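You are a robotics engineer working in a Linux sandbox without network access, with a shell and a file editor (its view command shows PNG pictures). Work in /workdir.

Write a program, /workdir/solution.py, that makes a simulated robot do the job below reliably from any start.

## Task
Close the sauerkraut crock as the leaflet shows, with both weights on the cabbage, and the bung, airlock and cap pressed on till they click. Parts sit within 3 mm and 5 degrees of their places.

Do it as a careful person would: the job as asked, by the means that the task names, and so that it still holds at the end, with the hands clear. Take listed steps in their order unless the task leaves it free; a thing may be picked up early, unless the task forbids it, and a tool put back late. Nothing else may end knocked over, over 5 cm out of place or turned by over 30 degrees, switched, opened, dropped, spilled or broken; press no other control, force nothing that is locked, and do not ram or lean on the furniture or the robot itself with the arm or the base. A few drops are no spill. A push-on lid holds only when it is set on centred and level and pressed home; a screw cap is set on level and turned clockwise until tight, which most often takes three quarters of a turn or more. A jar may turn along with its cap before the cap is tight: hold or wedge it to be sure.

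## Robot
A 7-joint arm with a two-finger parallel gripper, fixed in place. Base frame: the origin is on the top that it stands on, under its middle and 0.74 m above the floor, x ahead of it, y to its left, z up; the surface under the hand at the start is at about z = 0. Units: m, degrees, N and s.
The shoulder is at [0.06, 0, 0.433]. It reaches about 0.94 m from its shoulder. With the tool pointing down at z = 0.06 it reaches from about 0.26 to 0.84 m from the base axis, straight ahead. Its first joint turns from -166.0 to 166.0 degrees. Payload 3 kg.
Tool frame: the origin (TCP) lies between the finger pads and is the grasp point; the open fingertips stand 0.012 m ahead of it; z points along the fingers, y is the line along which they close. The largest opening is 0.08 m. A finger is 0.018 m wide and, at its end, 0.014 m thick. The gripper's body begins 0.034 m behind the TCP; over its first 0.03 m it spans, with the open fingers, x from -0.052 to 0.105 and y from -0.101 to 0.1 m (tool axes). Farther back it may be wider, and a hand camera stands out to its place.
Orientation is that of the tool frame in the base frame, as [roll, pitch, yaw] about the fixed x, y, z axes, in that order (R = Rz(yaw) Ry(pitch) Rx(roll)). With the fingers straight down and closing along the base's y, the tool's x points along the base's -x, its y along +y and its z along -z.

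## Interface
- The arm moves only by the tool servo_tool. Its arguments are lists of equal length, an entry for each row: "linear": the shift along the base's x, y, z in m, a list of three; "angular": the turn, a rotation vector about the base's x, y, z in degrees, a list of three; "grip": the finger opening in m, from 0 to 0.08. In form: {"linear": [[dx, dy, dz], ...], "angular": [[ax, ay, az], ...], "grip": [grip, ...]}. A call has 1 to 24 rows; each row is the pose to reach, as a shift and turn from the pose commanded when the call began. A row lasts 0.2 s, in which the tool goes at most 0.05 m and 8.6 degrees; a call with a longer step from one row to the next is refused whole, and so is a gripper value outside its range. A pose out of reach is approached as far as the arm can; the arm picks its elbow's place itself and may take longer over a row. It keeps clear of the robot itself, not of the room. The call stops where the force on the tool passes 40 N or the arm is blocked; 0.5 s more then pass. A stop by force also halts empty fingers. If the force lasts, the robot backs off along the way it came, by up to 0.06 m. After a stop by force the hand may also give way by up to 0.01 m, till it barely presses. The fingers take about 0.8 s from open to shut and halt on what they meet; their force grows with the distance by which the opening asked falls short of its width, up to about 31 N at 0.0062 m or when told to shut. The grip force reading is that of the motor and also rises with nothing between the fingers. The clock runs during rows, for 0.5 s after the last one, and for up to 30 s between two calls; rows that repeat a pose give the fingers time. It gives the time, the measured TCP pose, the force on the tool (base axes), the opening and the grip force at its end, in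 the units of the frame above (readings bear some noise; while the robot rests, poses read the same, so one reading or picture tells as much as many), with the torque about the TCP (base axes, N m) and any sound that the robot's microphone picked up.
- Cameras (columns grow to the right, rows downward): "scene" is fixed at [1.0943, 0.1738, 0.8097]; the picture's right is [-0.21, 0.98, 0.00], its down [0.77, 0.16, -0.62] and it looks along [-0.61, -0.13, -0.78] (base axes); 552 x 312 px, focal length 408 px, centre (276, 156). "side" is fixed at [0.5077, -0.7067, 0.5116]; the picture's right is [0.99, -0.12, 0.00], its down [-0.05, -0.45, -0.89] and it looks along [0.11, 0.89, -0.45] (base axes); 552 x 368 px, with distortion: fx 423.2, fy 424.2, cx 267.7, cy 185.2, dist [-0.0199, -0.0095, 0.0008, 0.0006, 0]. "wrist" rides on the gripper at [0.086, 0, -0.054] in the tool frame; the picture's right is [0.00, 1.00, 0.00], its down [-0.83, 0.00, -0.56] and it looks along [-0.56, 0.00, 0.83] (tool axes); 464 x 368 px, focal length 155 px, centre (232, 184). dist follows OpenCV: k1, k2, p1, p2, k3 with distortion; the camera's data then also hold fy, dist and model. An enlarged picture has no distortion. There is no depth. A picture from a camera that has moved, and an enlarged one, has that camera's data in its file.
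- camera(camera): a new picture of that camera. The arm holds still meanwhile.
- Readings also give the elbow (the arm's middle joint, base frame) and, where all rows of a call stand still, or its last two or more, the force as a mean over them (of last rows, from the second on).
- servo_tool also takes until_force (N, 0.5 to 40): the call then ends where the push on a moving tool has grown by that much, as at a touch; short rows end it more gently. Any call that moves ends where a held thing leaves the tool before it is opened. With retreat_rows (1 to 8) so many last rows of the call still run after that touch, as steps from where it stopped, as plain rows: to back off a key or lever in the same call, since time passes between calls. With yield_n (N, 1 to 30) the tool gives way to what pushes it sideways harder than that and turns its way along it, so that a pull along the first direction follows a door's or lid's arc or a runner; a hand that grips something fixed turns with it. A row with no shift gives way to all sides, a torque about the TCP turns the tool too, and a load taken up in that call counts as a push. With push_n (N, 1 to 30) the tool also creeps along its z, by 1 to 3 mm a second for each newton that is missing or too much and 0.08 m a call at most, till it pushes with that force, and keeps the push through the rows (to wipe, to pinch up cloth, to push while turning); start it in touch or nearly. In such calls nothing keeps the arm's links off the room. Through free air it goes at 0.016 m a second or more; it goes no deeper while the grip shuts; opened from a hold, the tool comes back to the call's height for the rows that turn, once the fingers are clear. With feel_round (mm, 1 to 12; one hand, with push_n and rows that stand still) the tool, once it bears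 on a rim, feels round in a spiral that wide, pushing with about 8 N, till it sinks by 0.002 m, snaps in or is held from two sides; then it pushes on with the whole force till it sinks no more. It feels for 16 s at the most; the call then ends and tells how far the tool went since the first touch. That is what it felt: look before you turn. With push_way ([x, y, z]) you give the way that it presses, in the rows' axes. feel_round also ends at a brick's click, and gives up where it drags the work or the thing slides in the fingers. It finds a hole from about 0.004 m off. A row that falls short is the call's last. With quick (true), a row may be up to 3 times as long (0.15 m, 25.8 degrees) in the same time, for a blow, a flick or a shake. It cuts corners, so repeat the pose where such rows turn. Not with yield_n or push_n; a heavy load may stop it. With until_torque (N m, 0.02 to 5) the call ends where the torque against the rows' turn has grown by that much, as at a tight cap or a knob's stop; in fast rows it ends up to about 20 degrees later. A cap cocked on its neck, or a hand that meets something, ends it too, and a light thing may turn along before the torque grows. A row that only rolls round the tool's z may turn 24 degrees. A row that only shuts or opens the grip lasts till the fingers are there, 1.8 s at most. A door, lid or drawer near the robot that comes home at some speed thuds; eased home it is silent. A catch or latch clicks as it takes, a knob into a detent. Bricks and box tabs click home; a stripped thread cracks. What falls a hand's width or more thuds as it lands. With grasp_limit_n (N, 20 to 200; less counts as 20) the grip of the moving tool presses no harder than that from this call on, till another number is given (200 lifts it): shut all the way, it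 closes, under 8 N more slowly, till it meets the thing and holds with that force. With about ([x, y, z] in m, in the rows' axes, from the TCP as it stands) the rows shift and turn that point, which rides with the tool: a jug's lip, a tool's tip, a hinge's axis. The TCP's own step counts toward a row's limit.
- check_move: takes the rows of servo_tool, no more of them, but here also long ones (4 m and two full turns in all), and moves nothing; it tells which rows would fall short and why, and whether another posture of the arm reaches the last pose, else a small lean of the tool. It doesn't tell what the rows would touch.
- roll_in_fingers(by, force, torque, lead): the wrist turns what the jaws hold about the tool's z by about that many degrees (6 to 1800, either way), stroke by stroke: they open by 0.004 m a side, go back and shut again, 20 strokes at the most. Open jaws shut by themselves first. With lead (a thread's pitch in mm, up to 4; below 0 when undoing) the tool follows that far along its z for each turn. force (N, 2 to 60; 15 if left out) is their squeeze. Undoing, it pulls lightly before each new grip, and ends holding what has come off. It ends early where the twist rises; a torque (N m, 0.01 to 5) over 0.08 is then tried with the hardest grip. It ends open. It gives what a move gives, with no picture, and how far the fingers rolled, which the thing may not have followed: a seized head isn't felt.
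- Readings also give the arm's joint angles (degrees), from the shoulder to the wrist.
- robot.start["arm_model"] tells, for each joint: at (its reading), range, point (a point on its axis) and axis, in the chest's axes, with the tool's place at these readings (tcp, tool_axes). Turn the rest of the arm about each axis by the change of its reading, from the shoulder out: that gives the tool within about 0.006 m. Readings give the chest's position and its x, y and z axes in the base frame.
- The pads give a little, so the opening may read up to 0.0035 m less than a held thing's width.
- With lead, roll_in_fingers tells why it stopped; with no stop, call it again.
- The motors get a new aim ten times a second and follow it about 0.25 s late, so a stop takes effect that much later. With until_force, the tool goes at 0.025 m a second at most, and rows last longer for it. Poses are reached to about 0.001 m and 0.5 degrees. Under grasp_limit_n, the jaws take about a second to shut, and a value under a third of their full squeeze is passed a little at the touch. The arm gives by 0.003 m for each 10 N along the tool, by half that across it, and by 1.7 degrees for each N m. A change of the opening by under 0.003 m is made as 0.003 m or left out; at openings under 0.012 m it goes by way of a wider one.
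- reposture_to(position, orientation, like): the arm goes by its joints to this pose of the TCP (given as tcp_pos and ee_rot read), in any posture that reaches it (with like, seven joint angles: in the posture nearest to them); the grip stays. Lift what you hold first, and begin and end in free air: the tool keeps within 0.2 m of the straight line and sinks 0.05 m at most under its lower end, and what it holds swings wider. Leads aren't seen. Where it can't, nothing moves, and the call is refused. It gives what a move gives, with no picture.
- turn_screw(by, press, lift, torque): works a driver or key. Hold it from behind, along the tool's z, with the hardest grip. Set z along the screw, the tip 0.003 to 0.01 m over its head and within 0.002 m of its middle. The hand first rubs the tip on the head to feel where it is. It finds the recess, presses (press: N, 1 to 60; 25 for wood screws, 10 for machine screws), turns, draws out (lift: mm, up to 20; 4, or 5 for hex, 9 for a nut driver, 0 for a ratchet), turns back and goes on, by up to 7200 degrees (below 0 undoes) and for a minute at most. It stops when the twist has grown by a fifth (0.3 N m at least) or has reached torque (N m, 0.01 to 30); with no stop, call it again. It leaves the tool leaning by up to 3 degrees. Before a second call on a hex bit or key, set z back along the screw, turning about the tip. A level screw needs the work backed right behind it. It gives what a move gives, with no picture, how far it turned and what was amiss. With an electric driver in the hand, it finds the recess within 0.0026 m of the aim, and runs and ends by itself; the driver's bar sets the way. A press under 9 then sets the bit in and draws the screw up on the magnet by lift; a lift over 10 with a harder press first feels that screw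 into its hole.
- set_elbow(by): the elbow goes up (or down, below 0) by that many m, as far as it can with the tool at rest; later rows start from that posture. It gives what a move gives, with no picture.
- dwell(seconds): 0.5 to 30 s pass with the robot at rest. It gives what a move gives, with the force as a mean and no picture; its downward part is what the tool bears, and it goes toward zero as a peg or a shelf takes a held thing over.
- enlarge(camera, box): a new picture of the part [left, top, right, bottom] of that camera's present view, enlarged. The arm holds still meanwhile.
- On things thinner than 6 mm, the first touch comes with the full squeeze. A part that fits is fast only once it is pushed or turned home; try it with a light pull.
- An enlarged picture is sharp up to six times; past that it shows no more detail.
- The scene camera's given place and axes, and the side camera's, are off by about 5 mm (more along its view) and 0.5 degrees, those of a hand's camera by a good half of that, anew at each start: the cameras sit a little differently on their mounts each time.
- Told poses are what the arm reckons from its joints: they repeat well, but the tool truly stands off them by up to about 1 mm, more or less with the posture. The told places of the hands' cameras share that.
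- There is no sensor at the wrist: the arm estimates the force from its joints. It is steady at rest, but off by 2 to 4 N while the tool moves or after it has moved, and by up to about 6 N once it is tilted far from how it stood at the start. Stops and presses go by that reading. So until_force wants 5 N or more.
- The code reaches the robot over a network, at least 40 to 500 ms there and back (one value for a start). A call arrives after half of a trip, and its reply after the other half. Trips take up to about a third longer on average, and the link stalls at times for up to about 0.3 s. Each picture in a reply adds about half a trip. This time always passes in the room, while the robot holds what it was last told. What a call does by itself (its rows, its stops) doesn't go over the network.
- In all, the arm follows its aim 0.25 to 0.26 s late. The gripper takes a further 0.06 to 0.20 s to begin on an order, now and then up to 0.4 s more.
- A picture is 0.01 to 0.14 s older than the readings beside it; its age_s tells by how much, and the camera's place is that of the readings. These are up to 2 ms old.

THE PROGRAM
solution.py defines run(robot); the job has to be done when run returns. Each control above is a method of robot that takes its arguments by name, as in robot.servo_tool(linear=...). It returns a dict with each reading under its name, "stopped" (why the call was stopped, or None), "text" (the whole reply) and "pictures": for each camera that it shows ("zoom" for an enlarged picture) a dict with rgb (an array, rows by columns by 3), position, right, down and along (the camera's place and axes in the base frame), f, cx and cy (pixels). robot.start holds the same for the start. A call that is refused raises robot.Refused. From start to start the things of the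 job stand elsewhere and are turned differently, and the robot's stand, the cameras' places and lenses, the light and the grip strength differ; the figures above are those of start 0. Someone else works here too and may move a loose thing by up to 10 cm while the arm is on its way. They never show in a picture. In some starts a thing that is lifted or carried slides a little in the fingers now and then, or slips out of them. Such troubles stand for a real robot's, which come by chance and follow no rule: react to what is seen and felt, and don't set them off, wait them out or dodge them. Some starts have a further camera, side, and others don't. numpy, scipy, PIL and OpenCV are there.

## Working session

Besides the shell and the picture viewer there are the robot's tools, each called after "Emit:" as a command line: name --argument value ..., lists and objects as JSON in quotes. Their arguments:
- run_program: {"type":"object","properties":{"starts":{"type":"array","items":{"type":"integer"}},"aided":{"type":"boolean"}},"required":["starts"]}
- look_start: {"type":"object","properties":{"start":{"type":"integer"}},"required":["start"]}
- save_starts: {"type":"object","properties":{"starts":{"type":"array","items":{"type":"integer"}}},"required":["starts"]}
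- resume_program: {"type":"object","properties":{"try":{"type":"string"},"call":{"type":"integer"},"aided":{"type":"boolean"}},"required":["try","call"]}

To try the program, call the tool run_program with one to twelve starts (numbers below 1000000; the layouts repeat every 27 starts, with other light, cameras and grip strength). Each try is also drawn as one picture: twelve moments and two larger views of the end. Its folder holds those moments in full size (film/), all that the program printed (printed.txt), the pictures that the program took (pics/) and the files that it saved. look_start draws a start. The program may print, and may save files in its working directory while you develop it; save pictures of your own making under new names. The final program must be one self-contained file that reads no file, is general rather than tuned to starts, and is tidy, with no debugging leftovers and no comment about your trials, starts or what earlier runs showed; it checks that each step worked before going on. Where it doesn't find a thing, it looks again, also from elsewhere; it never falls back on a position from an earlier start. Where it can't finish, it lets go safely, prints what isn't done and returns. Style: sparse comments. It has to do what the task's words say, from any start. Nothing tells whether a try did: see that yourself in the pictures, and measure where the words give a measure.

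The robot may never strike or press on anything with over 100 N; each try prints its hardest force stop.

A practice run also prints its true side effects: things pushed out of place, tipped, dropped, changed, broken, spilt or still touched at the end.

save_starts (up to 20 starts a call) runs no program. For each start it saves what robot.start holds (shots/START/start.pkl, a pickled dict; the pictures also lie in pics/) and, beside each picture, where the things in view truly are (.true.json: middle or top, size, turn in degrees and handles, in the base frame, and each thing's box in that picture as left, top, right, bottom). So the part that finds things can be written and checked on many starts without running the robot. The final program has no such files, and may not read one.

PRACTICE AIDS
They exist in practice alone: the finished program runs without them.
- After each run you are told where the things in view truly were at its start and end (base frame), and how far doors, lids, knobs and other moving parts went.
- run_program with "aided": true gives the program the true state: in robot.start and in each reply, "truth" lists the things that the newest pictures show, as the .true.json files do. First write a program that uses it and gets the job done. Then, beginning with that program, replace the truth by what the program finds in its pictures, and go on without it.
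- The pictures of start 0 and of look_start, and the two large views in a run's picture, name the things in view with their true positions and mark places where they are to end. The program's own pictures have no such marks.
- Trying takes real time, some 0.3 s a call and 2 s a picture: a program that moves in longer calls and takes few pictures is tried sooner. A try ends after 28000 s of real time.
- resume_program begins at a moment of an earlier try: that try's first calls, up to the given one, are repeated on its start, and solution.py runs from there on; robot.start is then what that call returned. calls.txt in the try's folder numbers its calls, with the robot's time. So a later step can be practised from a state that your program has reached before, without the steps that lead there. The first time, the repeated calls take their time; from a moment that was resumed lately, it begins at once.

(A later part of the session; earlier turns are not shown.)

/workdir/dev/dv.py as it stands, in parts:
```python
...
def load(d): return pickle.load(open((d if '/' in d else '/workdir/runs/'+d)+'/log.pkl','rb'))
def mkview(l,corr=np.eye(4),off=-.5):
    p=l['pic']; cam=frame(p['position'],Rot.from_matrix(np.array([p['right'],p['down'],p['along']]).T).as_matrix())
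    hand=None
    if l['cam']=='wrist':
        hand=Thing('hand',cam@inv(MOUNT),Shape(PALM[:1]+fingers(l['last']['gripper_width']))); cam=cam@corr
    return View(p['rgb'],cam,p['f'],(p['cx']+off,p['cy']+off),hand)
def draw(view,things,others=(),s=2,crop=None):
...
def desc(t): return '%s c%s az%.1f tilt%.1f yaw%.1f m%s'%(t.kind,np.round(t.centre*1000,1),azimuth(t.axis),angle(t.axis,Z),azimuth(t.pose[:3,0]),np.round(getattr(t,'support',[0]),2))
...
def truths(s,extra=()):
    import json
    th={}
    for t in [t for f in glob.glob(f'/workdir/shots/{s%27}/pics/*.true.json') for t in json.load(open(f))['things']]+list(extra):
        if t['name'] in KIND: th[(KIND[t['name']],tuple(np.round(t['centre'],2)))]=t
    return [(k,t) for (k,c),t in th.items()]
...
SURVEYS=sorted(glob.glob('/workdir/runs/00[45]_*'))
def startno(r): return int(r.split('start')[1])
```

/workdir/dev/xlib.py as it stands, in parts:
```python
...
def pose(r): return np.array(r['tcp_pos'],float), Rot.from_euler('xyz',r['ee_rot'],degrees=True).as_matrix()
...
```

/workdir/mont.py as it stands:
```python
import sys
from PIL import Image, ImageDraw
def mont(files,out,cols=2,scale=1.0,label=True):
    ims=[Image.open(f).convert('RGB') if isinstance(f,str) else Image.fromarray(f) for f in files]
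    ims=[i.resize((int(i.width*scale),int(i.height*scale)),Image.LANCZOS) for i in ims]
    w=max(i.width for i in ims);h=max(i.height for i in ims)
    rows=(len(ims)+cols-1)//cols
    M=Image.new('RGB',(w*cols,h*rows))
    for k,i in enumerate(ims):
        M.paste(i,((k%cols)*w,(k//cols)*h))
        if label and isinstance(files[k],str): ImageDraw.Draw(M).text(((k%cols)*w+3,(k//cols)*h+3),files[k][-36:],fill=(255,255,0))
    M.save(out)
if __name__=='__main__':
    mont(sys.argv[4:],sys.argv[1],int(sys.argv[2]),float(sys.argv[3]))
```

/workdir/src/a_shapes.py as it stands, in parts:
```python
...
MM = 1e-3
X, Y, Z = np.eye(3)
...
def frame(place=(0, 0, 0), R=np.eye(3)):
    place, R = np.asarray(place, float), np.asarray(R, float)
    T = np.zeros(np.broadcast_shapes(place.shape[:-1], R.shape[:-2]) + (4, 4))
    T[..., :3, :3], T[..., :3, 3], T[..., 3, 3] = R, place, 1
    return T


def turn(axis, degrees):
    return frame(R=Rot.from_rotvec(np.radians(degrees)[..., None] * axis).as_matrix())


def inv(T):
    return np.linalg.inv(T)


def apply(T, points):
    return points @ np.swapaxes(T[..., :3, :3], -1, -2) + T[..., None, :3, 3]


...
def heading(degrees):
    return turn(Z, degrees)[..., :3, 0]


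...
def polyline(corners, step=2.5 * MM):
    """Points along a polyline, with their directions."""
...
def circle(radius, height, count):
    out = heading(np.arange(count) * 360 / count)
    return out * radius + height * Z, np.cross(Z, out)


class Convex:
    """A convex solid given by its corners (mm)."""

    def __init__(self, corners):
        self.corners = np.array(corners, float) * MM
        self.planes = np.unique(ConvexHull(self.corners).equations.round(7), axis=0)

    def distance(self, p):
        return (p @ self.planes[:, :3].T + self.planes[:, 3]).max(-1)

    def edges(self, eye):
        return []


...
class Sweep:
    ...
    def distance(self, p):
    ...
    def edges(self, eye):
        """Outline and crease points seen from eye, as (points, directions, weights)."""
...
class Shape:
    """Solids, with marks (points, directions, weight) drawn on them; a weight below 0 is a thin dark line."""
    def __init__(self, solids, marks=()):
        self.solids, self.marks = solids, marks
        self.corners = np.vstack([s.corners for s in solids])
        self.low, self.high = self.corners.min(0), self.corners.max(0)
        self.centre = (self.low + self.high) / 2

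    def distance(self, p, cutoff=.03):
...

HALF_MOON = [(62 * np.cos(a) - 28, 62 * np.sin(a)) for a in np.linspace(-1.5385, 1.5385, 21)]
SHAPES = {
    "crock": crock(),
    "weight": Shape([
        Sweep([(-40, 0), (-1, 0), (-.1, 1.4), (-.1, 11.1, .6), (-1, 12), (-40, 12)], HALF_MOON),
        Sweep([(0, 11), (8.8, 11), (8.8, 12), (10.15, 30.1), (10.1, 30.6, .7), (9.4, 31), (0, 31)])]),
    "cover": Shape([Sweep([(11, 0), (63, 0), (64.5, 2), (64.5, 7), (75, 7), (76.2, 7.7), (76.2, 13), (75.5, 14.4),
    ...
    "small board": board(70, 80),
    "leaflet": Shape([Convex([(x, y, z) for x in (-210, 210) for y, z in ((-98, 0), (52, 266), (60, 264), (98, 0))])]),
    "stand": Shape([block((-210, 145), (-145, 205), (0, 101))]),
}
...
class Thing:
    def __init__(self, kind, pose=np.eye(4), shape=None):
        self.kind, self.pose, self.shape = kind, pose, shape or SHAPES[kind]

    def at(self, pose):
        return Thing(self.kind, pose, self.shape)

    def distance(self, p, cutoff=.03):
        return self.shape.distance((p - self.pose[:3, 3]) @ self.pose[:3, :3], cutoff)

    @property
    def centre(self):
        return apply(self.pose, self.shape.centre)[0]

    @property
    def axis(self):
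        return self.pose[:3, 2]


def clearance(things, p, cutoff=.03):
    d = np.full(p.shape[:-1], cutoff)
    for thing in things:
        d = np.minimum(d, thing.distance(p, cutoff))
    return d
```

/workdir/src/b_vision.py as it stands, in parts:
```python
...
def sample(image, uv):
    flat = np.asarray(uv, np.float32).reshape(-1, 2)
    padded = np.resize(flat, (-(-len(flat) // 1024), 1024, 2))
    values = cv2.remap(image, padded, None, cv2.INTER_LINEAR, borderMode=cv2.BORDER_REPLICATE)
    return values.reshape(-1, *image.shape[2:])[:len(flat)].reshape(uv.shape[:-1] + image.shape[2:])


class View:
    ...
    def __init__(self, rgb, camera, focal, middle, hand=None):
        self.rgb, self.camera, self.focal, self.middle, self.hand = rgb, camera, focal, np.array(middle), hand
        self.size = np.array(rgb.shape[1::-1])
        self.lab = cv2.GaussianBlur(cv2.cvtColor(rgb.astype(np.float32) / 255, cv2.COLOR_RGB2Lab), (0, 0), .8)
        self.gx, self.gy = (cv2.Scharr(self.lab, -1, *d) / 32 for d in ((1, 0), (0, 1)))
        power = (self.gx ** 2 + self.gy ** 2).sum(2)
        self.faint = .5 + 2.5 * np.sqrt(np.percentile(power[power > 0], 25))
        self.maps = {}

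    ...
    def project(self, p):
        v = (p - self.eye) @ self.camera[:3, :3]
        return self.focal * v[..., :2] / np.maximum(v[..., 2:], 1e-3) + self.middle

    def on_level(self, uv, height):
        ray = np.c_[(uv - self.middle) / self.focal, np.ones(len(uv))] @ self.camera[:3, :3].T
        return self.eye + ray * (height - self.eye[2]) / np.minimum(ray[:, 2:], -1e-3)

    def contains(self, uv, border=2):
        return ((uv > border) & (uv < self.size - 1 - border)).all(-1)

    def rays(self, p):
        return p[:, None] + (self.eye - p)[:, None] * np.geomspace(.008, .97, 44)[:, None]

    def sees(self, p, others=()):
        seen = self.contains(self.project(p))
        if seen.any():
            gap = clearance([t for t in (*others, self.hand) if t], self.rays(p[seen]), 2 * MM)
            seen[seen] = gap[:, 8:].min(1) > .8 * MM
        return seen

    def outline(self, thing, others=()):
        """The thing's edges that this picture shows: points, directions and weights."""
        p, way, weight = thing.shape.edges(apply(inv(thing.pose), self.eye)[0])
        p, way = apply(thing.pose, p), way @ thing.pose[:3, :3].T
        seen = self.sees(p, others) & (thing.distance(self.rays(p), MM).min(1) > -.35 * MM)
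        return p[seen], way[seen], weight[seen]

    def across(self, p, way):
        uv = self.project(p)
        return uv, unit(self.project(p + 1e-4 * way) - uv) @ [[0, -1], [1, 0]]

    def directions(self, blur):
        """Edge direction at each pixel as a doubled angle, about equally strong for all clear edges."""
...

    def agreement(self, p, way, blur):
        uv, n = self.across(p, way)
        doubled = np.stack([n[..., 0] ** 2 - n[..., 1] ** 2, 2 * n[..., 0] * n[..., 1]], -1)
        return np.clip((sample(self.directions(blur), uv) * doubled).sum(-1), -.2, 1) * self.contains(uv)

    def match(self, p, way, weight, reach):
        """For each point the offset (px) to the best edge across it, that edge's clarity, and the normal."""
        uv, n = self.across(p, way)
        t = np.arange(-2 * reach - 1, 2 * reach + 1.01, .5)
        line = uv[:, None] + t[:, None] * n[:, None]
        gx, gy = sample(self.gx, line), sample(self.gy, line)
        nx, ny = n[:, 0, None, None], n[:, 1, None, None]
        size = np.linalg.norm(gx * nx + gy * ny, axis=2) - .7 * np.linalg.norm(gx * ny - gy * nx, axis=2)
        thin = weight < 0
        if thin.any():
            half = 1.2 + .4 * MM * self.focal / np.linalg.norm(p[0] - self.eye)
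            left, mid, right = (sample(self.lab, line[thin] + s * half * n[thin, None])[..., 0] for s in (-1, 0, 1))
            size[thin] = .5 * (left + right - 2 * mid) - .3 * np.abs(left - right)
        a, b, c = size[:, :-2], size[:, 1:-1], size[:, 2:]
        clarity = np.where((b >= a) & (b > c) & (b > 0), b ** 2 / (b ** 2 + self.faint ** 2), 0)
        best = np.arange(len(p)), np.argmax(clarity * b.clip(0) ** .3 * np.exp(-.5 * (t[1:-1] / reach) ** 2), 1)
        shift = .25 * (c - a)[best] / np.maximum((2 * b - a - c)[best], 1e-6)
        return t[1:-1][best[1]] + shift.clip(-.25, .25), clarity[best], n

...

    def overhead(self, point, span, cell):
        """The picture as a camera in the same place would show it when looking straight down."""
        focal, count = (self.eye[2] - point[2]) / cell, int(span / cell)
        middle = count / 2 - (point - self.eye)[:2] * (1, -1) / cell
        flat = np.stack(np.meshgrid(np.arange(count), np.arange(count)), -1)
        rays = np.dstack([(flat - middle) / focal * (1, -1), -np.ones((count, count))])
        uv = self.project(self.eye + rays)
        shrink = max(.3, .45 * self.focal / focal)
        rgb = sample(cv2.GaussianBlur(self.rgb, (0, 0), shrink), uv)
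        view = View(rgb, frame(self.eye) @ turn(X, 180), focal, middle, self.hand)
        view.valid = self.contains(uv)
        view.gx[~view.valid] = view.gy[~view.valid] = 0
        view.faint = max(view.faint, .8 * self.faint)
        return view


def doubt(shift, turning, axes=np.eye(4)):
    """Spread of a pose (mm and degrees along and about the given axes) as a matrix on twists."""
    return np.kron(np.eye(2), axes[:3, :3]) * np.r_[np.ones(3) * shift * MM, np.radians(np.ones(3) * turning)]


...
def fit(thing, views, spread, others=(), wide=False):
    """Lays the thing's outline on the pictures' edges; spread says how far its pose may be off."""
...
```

View /workdir/pics/m.png

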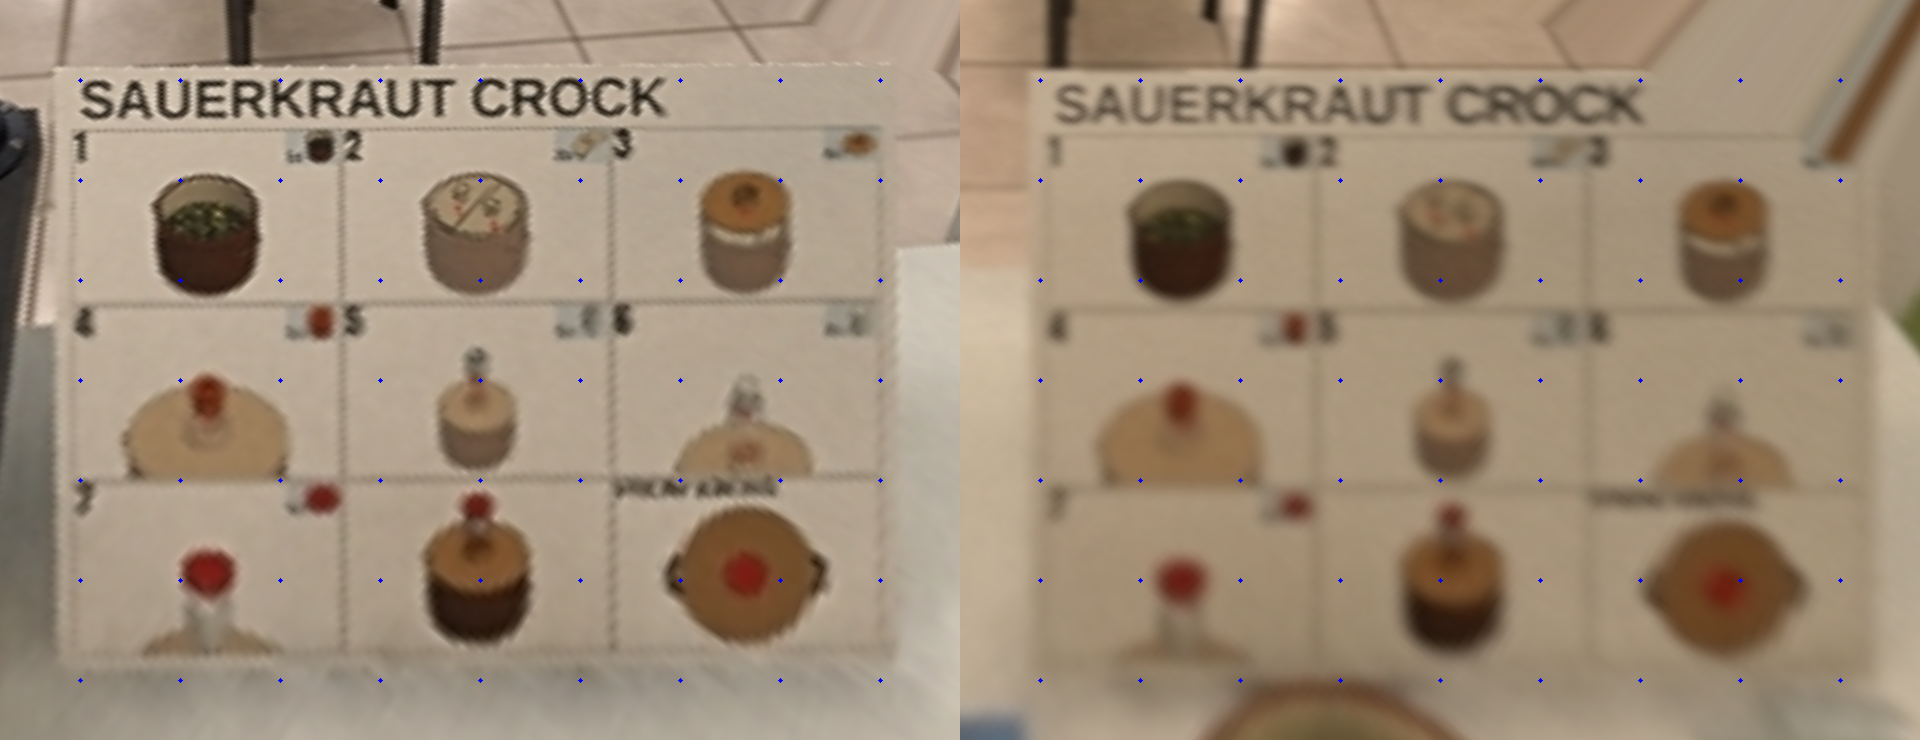

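```bash
cd /workdir && python3 - <<'E'
s=open('src/a_shapes.py').read()
s=s.replace('''HALF_MOON =''','''def leaflet():
    face = frame((0, -97 * MM, 0)) @ turn(X, 60)
    lines = [[(u, 15), (u, 275)] for u in (-203, -68, 67, 201)] + [[(-203, v), (201, v)] for v in (15, 100, 188, 275)]
    marks = [polyline(apply(face, np.c_[line, (0, 0)] * MM), .012) + (-.5,) for line in lines]
    for u, v, *radii in ((-136, 222, 26, 30), (-2, 222, 26, 30), (133, 223, 22, 30), (-2, 127, 19, 23),
                         (-136, 53, 13, 12), (-1, 48, 26, 31), (133, 52, 33, 33), (133, 52, 10, 10)):
        ring = heading(np.arange(0, 361, 20)) * (*radii, 0) + (u, v, 0)
        marks.append(polyline(apply(face, ring * MM), .012) + (1,))
    return Shape([Convex([(x, y, z) for x in (-210, 210) for y, z in ((-97, 0), (56, 265), (62, 263), (98, 0))])], marks)


HALF_MOON =''')
a=s.index('    "leaflet": Shape('); b=s.index('    "stand":')
s=s[:a]+'    "leaflet": leaflet(),\n'+s[b:]
s=s.replace('''    @property
    def centre(self):
        return apply(self.pose, self.shape.centre)[0]
''','''    def outline(self, eye):
        """The edges that the thing itself does not hide from the eye: points, directions and weights."""
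        eye = apply(inv(self.pose), eye)[0]
        p, way, weight = self.shape.edges(eye)
        seen = self.shape.distance(rays(p, eye), MM).min(1) > -.35 * MM
        return apply(self.pose, p[seen]), way[seen] @ self.pose[:3, :3].T, weight[seen]

    @property
    def corners(self):
        return apply(self.pose, self.shape.corners)

    @property
    def centre(self):
        return apply(self.pose, self.shape.centre)[0]
''')
s=s.replace('''class Convex:''','''def rays(p, eye):
    return p[:, None] + (eye - p)[:, None] * np.geomspace(.008, .97, 44)[:, None]


class Convex:''')
s=s.replace("        self.centre = (self.low + self.high) / 2\n","        self.centre, self.size = (self.low + self.high) / 2, (self.high - self.low).max()\n")
open('src/a_shapes.py','w').write(s)

s=open('src/b_vision.py').read()
a=s.index('    def rays(self, p):'); b=s.index('    def across(self')
s=s[:a]+'''    def sees(self, p, others=()):
        seen = self.contains(self.project(p))
        if seen.any():
            room = clearance([t for t in (*others, self.hand) if t], rays(p[seen], self.eye)[:, 8:], 2 * MM)
            seen[seen] = room.min(1) > .8 * MM
        return seen

    def outline(self, thing, others=()):
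        p, way, weight = thing.outline(self.eye)
        seen = self.sees(p, others)
        return p[seen], way[seen], weight[seen]

    def colour(self, p):
        """Log red over green, log blue over green and log brightness where the points appear."""
        red, green, blue = np.moveaxis(np.log(sample(self.smooth, self.project(p)) + 4), -1, 0)
        return np.stack([red - green, blue - green, green], -1)

'''+s[b:]
s=s.replace('''        self.lab = cv2.GaussianBlur(cv2.cvtColor(rgb.astype(np.float32) / 255, cv2.COLOR_RGB2Lab), (0, 0), .8)
''','''        self.smooth = cv2.GaussianBlur(rgb.astype(np.float32), (0, 0), 1.2)
        self.lab = cv2.GaussianBlur(cv2.cvtColor(rgb.astype(np.float32) / 255, cv2.COLOR_RGB2Lab), (0, 0), .8)
''')
a=s.index('    def on_level('); b=s.index('    def contains(')
s=s[:a]+s[b:]
a=s.index('    def agreement('); b=s.index('    def match(')
s=s[:a]+'''    def agreement(self, p, way, blur, shifts=0):
        """How well the picture's edges run along the given ones, also for many shifts of them."""
        n, uv = self.across(p, way)[1], self.project(p + shifts)
        field = sample(self.directions(blur), uv)
        along = field[..., 0] * (n[..., 0] ** 2 - n[..., 1] ** 2) + field[..., 1] * 2 * n[..., 0] * n[..., 1]
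        return np.clip(along, -.2, 1) * self.contains(uv)

'''+s[b:]
s=s.replace("        return ((uv > border) & (uv < self.size - 1 - border)).all(-1)","        u, v = uv[..., 0], uv[..., 1]\n        return (u > border) & (v > border) & (u < self.size[0] - 1 - border) & (v < self.size[1] - 1 - border)")
a=s.index('    def overhead('); b=s.index('def doubt(')
s=s[:a].rstrip()+'\n\n\n'+s[b:]
s+='''

def lying(step, end=360):
    return turn(Z, np.arange(0, end, step)) @ turn(Y, 90)


UPRIGHT = np.eye(4)[None]
BLUE, WOOD = (-.29, .3, .14), (.26, -.36, .15)
# kind: the ways it can rest, its tint against the table's (red, blue, tolerance), points that show the tint
LOOKS = {
    "crock": (UPRIGHT, (0, 0, 9), Z[None] * .1),
    "leaflet": (turn(Z, np.arange(0, 360, 3)) @ frame(.28 * Y), (0, 0, 9), Z[None] * .1),
    "large board": (turn(Z, np.arange(0, 180, 3)), BLUE, np.array(list(itertools.product((-.075, .075), (-.14, 0, .14), [.008])))),
    "small board": (turn(Z, np.arange(0, 180, 5)), BLUE, np.array(list(itertools.product((-.06, 0, .06), (-.07, .07), [.008])))),
    "socket": (UPRIGHT, WOOD, circle(.009, .02, 6)[0]),
    "weight": (turn(Z, np.arange(0, 360, 8)), (.05, -.06, .08), circle(1, .012, 6)[0] * (.017, .04, 1)),
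    "cover": (UPRIGHT, WOOD, circle(.05, .015, 6)[0]),
    "bung": (np.vstack([UPRIGHT, lying(20)]), (.85, -.78, .4), circle(.009, .018, 6)[0]),
    "airlock": (lying(8), (-.09, .09, .13), np.outer(np.linspace(.04, .08, 4), Z)),
    "bell": (np.vstack([UPRIGHT, lying(12, 180)]), (-.01, .03, .09), np.outer(np.linspace(.01, .036, 4), Z)),
    "cap": (UPRIGHT, (1.2, -.14, .5), circle(.016, .01, 6)[0]),
}


def tinted(thing, view, table, shifts=0):
    """From 0 to 1: whether the picture has the thing's colour where the thing would be."""
    _, (*tint, tolerance), spots = LOOKS[thing.kind]
    off = view.colour(apply(thing.pose, spots) + shifts)[..., :2] - table - tint
    return (1 / (1 + ((off ** 2).sum(-1) / tolerance ** 2) ** 2)).mean(-1)


def set_down(thing, others, level=0):
    """The thing at the height where it rests on that level, or on a board under its middle."""
    boards = [t for t in others if "board" in t.kind]
    if clearance(boards, thing.centre[None] * (1, 1, 0) + 4 * MM * Z)[0] < 0:
        level = max(level, 8 * MM)
    return thing.at(frame(Z * (level - thing.corners[:, 2].min())) @ thing.pose)


def clash(thing, others):
    """How deep the thing would reach into the others."""
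    others = [t for t in others if "board" not in t.kind]
    return -min(clearance(others, (thing.corners + thing.centre * (0, 1, 3) [0]) ).min(), clearance(others, thing.centre[None])[0])


def seek(kind, view, spot, span, others, table):
    """The likeliest poses of such a thing within a square round the spot and resting at its level, best first."""
    step = np.clip(.06 * SHAPES[kind].size, .0025, .007)
    blur = round(max(1, .7 * step * view.focal / np.linalg.norm(view.eye - spot)), 1)
    tiles = int(np.ceil(span / .18))
    line = np.arange(-span / tiles / 2, span / tiles / 2, step)
    grid = np.array(list(itertools.product(line, line, [0])))
    guesses = []
    for tile in itertools.product(*[(np.arange(tiles) + .5) / tiles - .5] * 2, [0]):
        middle = spot + span * np.array(tile)
        shifts = grid[view.sees(middle + grid + .016 * Z, others) | (kind == "leaflet")][:, None]
        for stance in LOOKS[kind][0] if len(shifts) else ():
            thing = Thing(kind, stance)
            foot = np.r_[thing.centre[:2] * (kind != "leaflet"), thing.corners[:, 2].min() - 4 * MM]
            thing = thing.at(frame(middle - foot) @ stance)
            tint = tinted(thing, view, table, shifts)
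            likely = np.flatnonzero(tint > .2)
            p, way, weight = thing.outline(view.eye)
            if len(likely) and len(p):
                few = np.linspace(0, len(p) - 1, min(len(p), 70)).astype(int)
                weight = np.abs(weight[few])
                score = view.agreement(p[few], way[few], blur, shifts[likely]) @ weight / weight.sum() * tint[likely]
                guesses.append((score.max(), thing.at(frame(shifts[likely[score.argmax()], 0]) @ thing.pose)))
    found, tried = [], []
    for _, guess in sorted(guesses, key=lambda g: -g[0]):
        if len(tried) < 8 and sum(np.linalg.norm(guess.centre - c) < 5 * step for c in tried) < 3:
            tried.append(guess.centre)
            fixed = kind in FIXTURES
            spread = doubt((step / MM, step / MM, 1 if fixed else 2.5), (.2, .2, 3) if fixed else 6)
            thing = fit(set_down(guess, others, spot[2]), [view], spread, others, wide=True)
            shown = len(view.outline(thing, others)[0]) / max(1, len(thing.outline(view.eye)[0]))
            thing.merit *= tinted(thing, view, table) ** .5 * min(1, shown / .6)
            if clash(thing, others) < 4 * MM:
                found.append(thing)
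    return sorted(found, key=lambda t: -t.merit)
'''
s=s.replace("clearance(others, (thing.corners + thing.centre * (0, 1, 3) [0]) ).min(), clearance(others, thing.centre[None])[0])","0, clearance(others, np.linspace(thing.centre, thing.corners, 3)).min())")
s=s.replace('UPRIGHT = np.eye(4)[None]','FIXTURES = ("crock", "leaflet", "large board", "small board", "socket")\nUPRIGHT = np.eye(4)[None]')
open('src/b_vision.py','w').write(s)
E
cat > dev/seektest.py <<'E'
from dv import *
ims=[]
for r in SURVEYS[int(sys.argv[1])::2]:
    L=load(r); T=truths(startno(r),L[-1]['truth']); D=dict(T)
    V={i:mkview(L[i]) for i in (0,3,5,7)}
    c=np.array(D['crock']['centre'])*(1,1,0)
    g=c+np.c_[np.random.default_rng(0).uniform(-.3,.3,(3000,2)),np.zeros(3000)]
    table=np.median(V[0].colour(g[V[0].sees(g)]),0)[:2]
    things=[Thing('stand')]; line=r[-8:]+' '
    def look(v): 
        w=v.camera[:3,2]; return v.eye-w*v.eye[2]/w[2]
    for k,i,spot,span in [('crock',0,c+(.1,-.05,0),.7),('leaflet',0,c,.3),('large board',3,None,.3),('small board',7,None,.3),('cover',3,None,.4),('weight',3,None,.5),('weight',3,None,.5),('socket',7,None,.3),('cap',7,None,.4),('bung',7,None,.4),('airlock',7,None,.4),('bell',7,None,.4)]:
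        t0=time.time(); F=seek(k,V[i],look(V[i]) if spot is None else spot,span,things if k!='leaflet' else things[1:],table)
        if not F: line+=f'{k}: NONE; '; continue
        f=F[0]; nxt=[g.merit for g in F if np.linalg.norm(g.centre-f.centre)>.02]
        e=min([np.linalg.norm((np.array(t['centre'])-f.centre)[:2])*1000 for kk,t in T if kk==k] or [-1])
        line+=f"{k[:7]} {f.merit:.2f}/{max(nxt or [0]):.2f} e{e:.0f}{'!!!' if e>10 else ''} {time.time()-t0:.0f}s; "
        things.append(f)
    print(line,flush=True); ims.append(draw(V[7],things[1:],things,s=1))
    pickle.dump([(t.kind,t.pose) for t in things],open(f'/workdir/dev/world_{startno(r)}.pkl','wb'))
mont(ims,f'/workdir/pics/s{sys.argv[1]}.png',4)
E
export OMP_NUM_THREADS=1; python3 dev/seektest.py 0 > /tmp/a0 2>&1 & python3 dev/seektest.py 1; wait; cat /tmp/a0
```

```text
4_start4 crock 0.67/0.39 e5 2s; leaflet 0.62/0.34 e5 3s; large b 0.78/0.35 e5 2s; small b 0.78/0.10 e5 1s; cover 0.76/0.08 e5 1s; weight 0.88/0.84 e4 4s; weight 0.84/0.25 e5 5s; socket 0.87/0.00 e-1 1s; cap 0.88/0.00 e5 1s; bung 0.84/0.00 e4 2s; airlock 0.59/0.29 e5 5s; bell 0.73/0.40 e5 4s; 
_start10 crock 0.52/0.37 e10 3s; leaflet 0.58/0.29 e1 3s; large b 0.82/0.33 e3 2s; small b 0.80/0.12 e2 1s; cover 0.80/0.09 e3 2s; weight 0.86/0.75 e3 5s; weight 0.75/0.25 e3 5s; socket 0.78/0.00 e-1 0s; cap 0.74/0.09 e3 1s; bung 0.80/0.00 e2 2s; airlock 0.43/0.19 e4 5s; bell 0.89/0.35 e2 3s; 
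_start13 crock 0.73/0.41 e7 2s; leaflet 0.65/0.33 e6 5s; large b 0.82/0.40 e6 2s; small b 0.64/0.13 e6 1s; cover 0.85/0.11 e6 1s; weight 0.91/0.90 e6 4s; weight 0.90/0.10 e6 5s; socket 0.79/0.00 e-1 0s; cap 0.81/0.01 e6 1s; bung 0.82/0.18 e5 2s; airlock 0.66/0.37 e6 5s; bell 0.79/0.40 e6 4s; 
_start17 crock 0.59/0.49 e5 3s; leaflet 0.61/0.37 e3 5s; large b 0.76/0.39 e3 2s; small b 0.74/0.13 e2 1s; cover 0.86/0.00 e3 1s; weight 0.92/0.75 e4 5s; weight 0.75/0.29 e3 5s; socket 0.84/0.00 e-1 1s; cap 0.85/0.03 e3 1s; bung 0.81/0.13 e3 2s; airlock 0.61/0.20 e3 7s; bell 0.75/0.35 e2 5s; 
_start27 crock 0.50/0.39 e9 3s; leaflet 0.49/0.28 e1 6s; large b 0.69/0.38 e3 2s; small b 0.87/0.09 e1 1s; cover 0.83/0.11 e3 1s; weight 0.86/0.80 e3 5s; weight 0.80/0.26 e3 5s; socket 0.75/0.00 e-1 1s; cap 0.80/0.09 e2 1s; bung 0.72/0.00 e1 3s; airlock 0.64/0.37 e2 5s; bell 0.69/0.46 e2 5s; 
5_start6 crock 0.72/0.36 e5 2s; leaflet 0.68/0.33 e5 4s; large b 0.71/0.43 e-1 2s; small b 0.70/0.11 e4 2s; cover 0.82/0.12 e5 2s; weight 0.91/0.89 e5 8s; weight 0.89/0.24 e6 4s; socket 0.86/0.00 e-1 0s; cap 0.90/0.08 e6 1s; bung 0.85/0.03 e5 3s; airlock 0.58/0.33 e5 7s; bell 0.74/0.40 e5 4s; 
5_start9 crock 0.59/0.35 e5 3s; leaflet 0.58/0.30 e8 5s; large b 0.64/0.40 e-1 2s; small b 0.67/0.13 e4 1s; cover 0.67/0.11 e3 1s; weight 0.86/0.79 e4 4s; weight 0.79/0.26 e4 6s; socket 0.83/0.00 e-1 0s; cap 0.82/0.06 e3 1s; bung 0.79/0.00 e4 2s; airlock 0.39/0.28 e7 6s; bell 0.79/0.43 e4 5s; 
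_start12 crock 0.65/0.42 e5 2s; leaflet 0.53/0.30 e2 4s; large b 0.55/0.30 e-1 2s; small b 0.48/0.18 e3 1s; cover 0.78/0.11 e3 1s; weight 0.85/0.77 e3 4s; weight 0.77/0.21 e3 5s; socket 0.81/0.00 e-1 0s; cap 0.76/0.10 e2 1s; bung 0.75/0.00 e2 2s; airlock 0.64/0.16 e5 6s; bell 0.69/0.39 e1 4s; 
5_start1 crock 0.70/0.41 e3 2s; leaflet 0.69/0.37 e2 4s; large b 0.88/0.35 e3 2s; small b 0.53/0.12 e4 1s; cover 0.86/0.08 e3 1s; weight 0.88/0.74 e3 5s; weight 0.74/0.30 e3 5s; socket 0.80/0.00 e-1 1s; cap 0.80/0.10 e3 1s; bung 0.83/0.00 e3 2s; airlock 0.63/0.36 e3 5s; bell 0.76/0.35 e3 4s; 
_start11 crock 0.63/0.38 e1 2s; leaflet 0.65/0.34 e1 4s; large b 0.78/0.33 e1 2s; small b 0.74/0.32 e1 1s; cover 0.84/0.10 e1 1s; weight 0.88/0.69 e1 5s; weight 0.69/0.27 e1 6s; socket 0.82/0.00 e-1 1s; cap 0.91/0.09 e1 1s; bung 0.75/0.00 e1 2s; airlock 0.53/0.35 e0 5s; bell 0.72/0.20 e1 4s; 
_start15 crock 0.57/0.40 e3 2s; leaflet 0.56/0.32 e-1 4s; large board: NONE; small b 0.54/0.16 e1 1s; cover 0.57/0.06 e2 1s; weight 0.72/0.70 e7 5s; weight 0.70/0.28 e5 6s; socket 0.86/0.00 e-1 0s; cap 0.88/0.02 e3 1s; bung 0.79/0.00 e4 2s; airlock 0.66/0.35 e1 6s; bell 0.70/0.45 e2 5s; 
_start19 crock 0.74/0.36 e4 2s; leaflet 0.58/0.31 e8 4s; large b 0.55/0.29 e3 4s; small b 0.57/0.12 e2 2s; cover 0.62/0.06 e3 2s; weight 0.82/0.79 e1 6s; weight 0.79/0.00 e1 4s; socket 0.76/0.00 e-1 1s; cap 0.70/0.04 e2 1s; bung 0.82/0.00 e3 1s; airlock 0.39/0.26 e3 5s; bell 0.67/0.33 e4 3s; 
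5_start3 crock 0.60/0.39 e4 2s; leaflet 0.52/0.31 e5 4s; large b 0.87/0.31 e4 2s; small b 0.79/0.21 e3 1s; cover 0.86/0.04 e3 1s; weight 0.90/0.88 e4 5s; weight 0.88/0.31 e4 5s; socket 0.04/0.03 e-1 0s; cap 0.82/0.00 e4 0s; bung 0.83/0.00 e4 1s; airlock 0.16/0.12 e53!!! 5s; bell 0.45/0.40 e98!!! 2s; 
5_start7 crock 0.44/0.43 e8 2s; leaflet 0.58/0.29 e7 5s; large board: NONE; small b 0.77/0.14 e4 1s; cover 0.74/0.08 e4 1s; weight 0.82/0.71 e6 5s; weight 0.71/0.21 e4 5s; socket 0.75/0.07 e-1 0s; cap 0.92/0.10 e5 1s; bung 0.75/0.00 e5 2s; airlock 0.33/0.23 e8 5s; bell 0.83/0.42 e5 4s; 
```

```bash
cd /workdir && ls dev src && tail -n 75 src/b_vision.py && python3 - <<'E'
import sys; sys.path.insert(0,'/workdir/dev')
from dv import *
for s in (7,15):
    W=[Thing(k,p) for k,p in pickle.load(open(f'dev/world_{s}.pkl','rb'))]
    L=load(f'005_start{s}'); D=dict(truths(s,L[-1]['truth']))
    b=guesses('large board',D['large board'])[0]
    print(s,[(t.kind,round(clash(b,[t])*1000,1)) for t in W[:3]],[desc(t) for t in W[:3]],D['large board'])
E
```

```text
dev:
bundle.py
calrun.py
col.py
dv.py
ear.py
ear2.py
fing.py
fing2.py
hooks.py
kin.py
leaf.py
lens_007_start3.pkl
lens_007_start6.pkl
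lm.py
meas.py
seektest.py
world_1.pkl
world_10.pkl
world_11.pkl
world_12.pkl
world_13.pkl
world_15.pkl
world_17.pkl
world_19.pkl
world_27.pkl
world_3.pkl
world_4.pkl
world_6.pkl
world_7.pkl
world_9.pkl
xlib.py

src:
a_shapes.py
b_vision.py
c_arm.py
d_robot.py
FIXTURES = ("crock", "leaflet", "large board", "small board", "socket")
UPRIGHT = np.eye(4)[None]
BLUE, WOOD = (-.29, .3, .14), (.26, -.36, .15)
# kind: the ways it can rest, its tint against the table's (red, blue, tolerance), points that show the tint
LOOKS = {
    "crock": (UPRIGHT, (0, 0, 9), Z[None] * .1),
    "leaflet": (turn(Z, np.arange(0, 360, 3)) @ frame(.28 * Y), (0, 0, 9), Z[None] * .1),
    "large board": (turn(Z, np.arange(0, 180, 3)), BLUE, np.array(list(itertools.product((-.075, .075), (-.14, 0, .14), [.008])))),
    "small board": (turn(Z, np.arange(0, 180, 5)), BLUE, np.array(list(itertools.product((-.06, 0, .06), (-.07, .07), [.008])))),
    "socket": (UPRIGHT, WOOD, circle(.009, .02, 6)[0]),
    "weight": (turn(Z, np.arange(0, 360, 8)), (.05, -.06, .08), circle(1, .012, 6)[0] * (.017, .04, 1)),
    "cover": (UPRIGHT, WOOD, circle(.05, .015, 6)[0]),
    "bung": (np.vstack([UPRIGHT, lying(20)]), (.85, -.78, .4), circle(.009, .018, 6)[0]),
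    "airlock": (lying(8), (-.09, .09, .13), np.outer(np.linspace(.04, .08, 4), Z)),
    "bell": (np.vstack([UPRIGHT, lying(12, 180)]), (-.01, .03, .09), np.outer(np.linspace(.01, .036, 4), Z)),
    "cap": (UPRIGHT, (1.2, -.14, .5), circle(.016, .01, 6)[0]),
}


def tinted(thing, view, table, shifts=0):
    """From 0 to 1: whether the picture has the thing's colour where the thing would be."""
    _, (*tint, tolerance), spots = LOOKS[thing.kind]
    off = view.colour(apply(thing.pose, spots) + shifts)[..., :2] - table - tint
    return (1 / (1 + ((off ** 2).sum(-1) / tolerance ** 2) ** 2)).mean(-1)


def set_down(thing, others, level=0):
    """The thing at the height where it rests on that level, or on a board under its middle."""
    boards = [t for t in others if "board" in t.kind]
    if clearance(boards, thing.centre[None] * (1, 1, 0) + 4 * MM * Z)[0] < 0:
        level = max(level, 8 * MM)
    return thing.at(frame(Z * (level - thing.corners[:, 2].min())) @ thing.pose)


def clash(thing, others):
    """How deep the thing would reach into the others."""
    others = [t for t in others if "board" not in t.kind]
    return -min(0, clearance(others, np.linspace(thing.centre, thing.corners, 3)).min())


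def seek(kind, view, spot, span, others, table):
    """The likeliest poses of such a thing within a square round the spot and resting at its level, best first."""
    step = np.clip(.06 * SHAPES[kind].size, .0025, .007)
    blur = round(max(1, .7 * step * view.focal / np.linalg.norm(view.eye - spot)), 1)
    tiles = int(np.ceil(span / .18))
    line = np.arange(-span / tiles / 2, span / tiles / 2, step)
    grid = np.array(list(itertools.product(line, line, [0])))
    guesses = []
    for tile in itertools.product(*[(np.arange(tiles) + .5) / tiles - .5] * 2, [0]):
        middle = spot + span * np.array(tile)
        shifts = grid[view.sees(middle + grid + .016 * Z, others) | (kind == "leaflet")][:, None]
        for stance in LOOKS[kind][0] if len(shifts) else ():
            thing = Thing(kind, stance)
            foot = np.r_[thing.centre[:2] * (kind != "leaflet"), thing.corners[:, 2].min() - 4 * MM]
            thing = thing.at(frame(middle - foot) @ stance)
            tint = tinted(thing, view, table, shifts)
            likely = np.flatnonzero(tint > .2)
            p, way, weight = thing.outline(view.eye)
            if len(likely) and len(p):
                few = np.linspace(0, len(p) - 1, min(len(p), 70)).astype(int)
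                weight = np.abs(weight[few])
                score = view.agreement(p[few], way[few], blur, shifts[likely]) @ weight / weight.sum() * tint[likely]
                guesses.append((score.max(), thing.at(frame(shifts[likely[score.argmax()], 0]) @ thing.pose)))
    found, tried = [], []
    for _, guess in sorted(guesses, key=lambda g: -g[0]):
        if len(tried) < 8 and sum(np.linalg.norm(guess.centre - c) < 5 * step for c in tried) < 3:
            tried.append(guess.centre)
            fixed = kind in FIXTURES
            spread = doubt((step / MM, step / MM, 1 if fixed else 2.5), (.2, .2, 3) if fixed else 6)
            thing = fit(set_down(guess, others, spot[2]), [view], spread, others, wide=True)
            shown = len(view.outline(thing, others)[0]) / max(1, len(thing.outline(view.eye)[0]))
            thing.merit *= tinted(thing, view, table) ** .5 * min(1, shown / .6)
            if clash(thing, others) < 4 * MM:
                found.append(thing)
    return sorted(found, key=lambda t: -t.merit)
7 [('stand', np.float64(8.0)), ('crock', 0), ('leaflet', 0)] ['stand c[-32.5  30.   50.5] az0.0 tilt0.0 yaw0.0 m[0]', 'crock c[245.8 450.6  57.4] az-75.8 tilt0.0 yaw0.1 m[0]', 'leaflet c[ 17.8 550.6 132.6] az-118.5 tilt0.0 yaw90.5 m[0]'] {'name': 'crock lid board', 'centre': [0.28, 0.25, 0.004], 'size': [0.17, 0.3, 0.008], 'yaw': 90.0, 'tilt': 0, 'foot_top_z': [0.0, 0.008]}
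15 [('stand', np.float64(8.0)), ('crock', 0), ('leaflet', 0)] ['stand c[-32.5  30.   50.5] az0.0 tilt0.0 yaw0.0 m[0]', 'crock c[298.2 460.2  57.5] az-105.6 tilt0.0 yaw-0.2 m[0]', 'leaflet c[ -2.1 494.2 132.6] az-114.4 tilt0.0 yaw91.1 m[0]'] {'name': 'crock lid board', 'centre': [0.28, 0.25, 0.004], 'size': [0.17, 0.3, 0.008], 'yaw': 90.0, 'tilt': 0, 'foot_top_z': [0.0, 0.008]}
```

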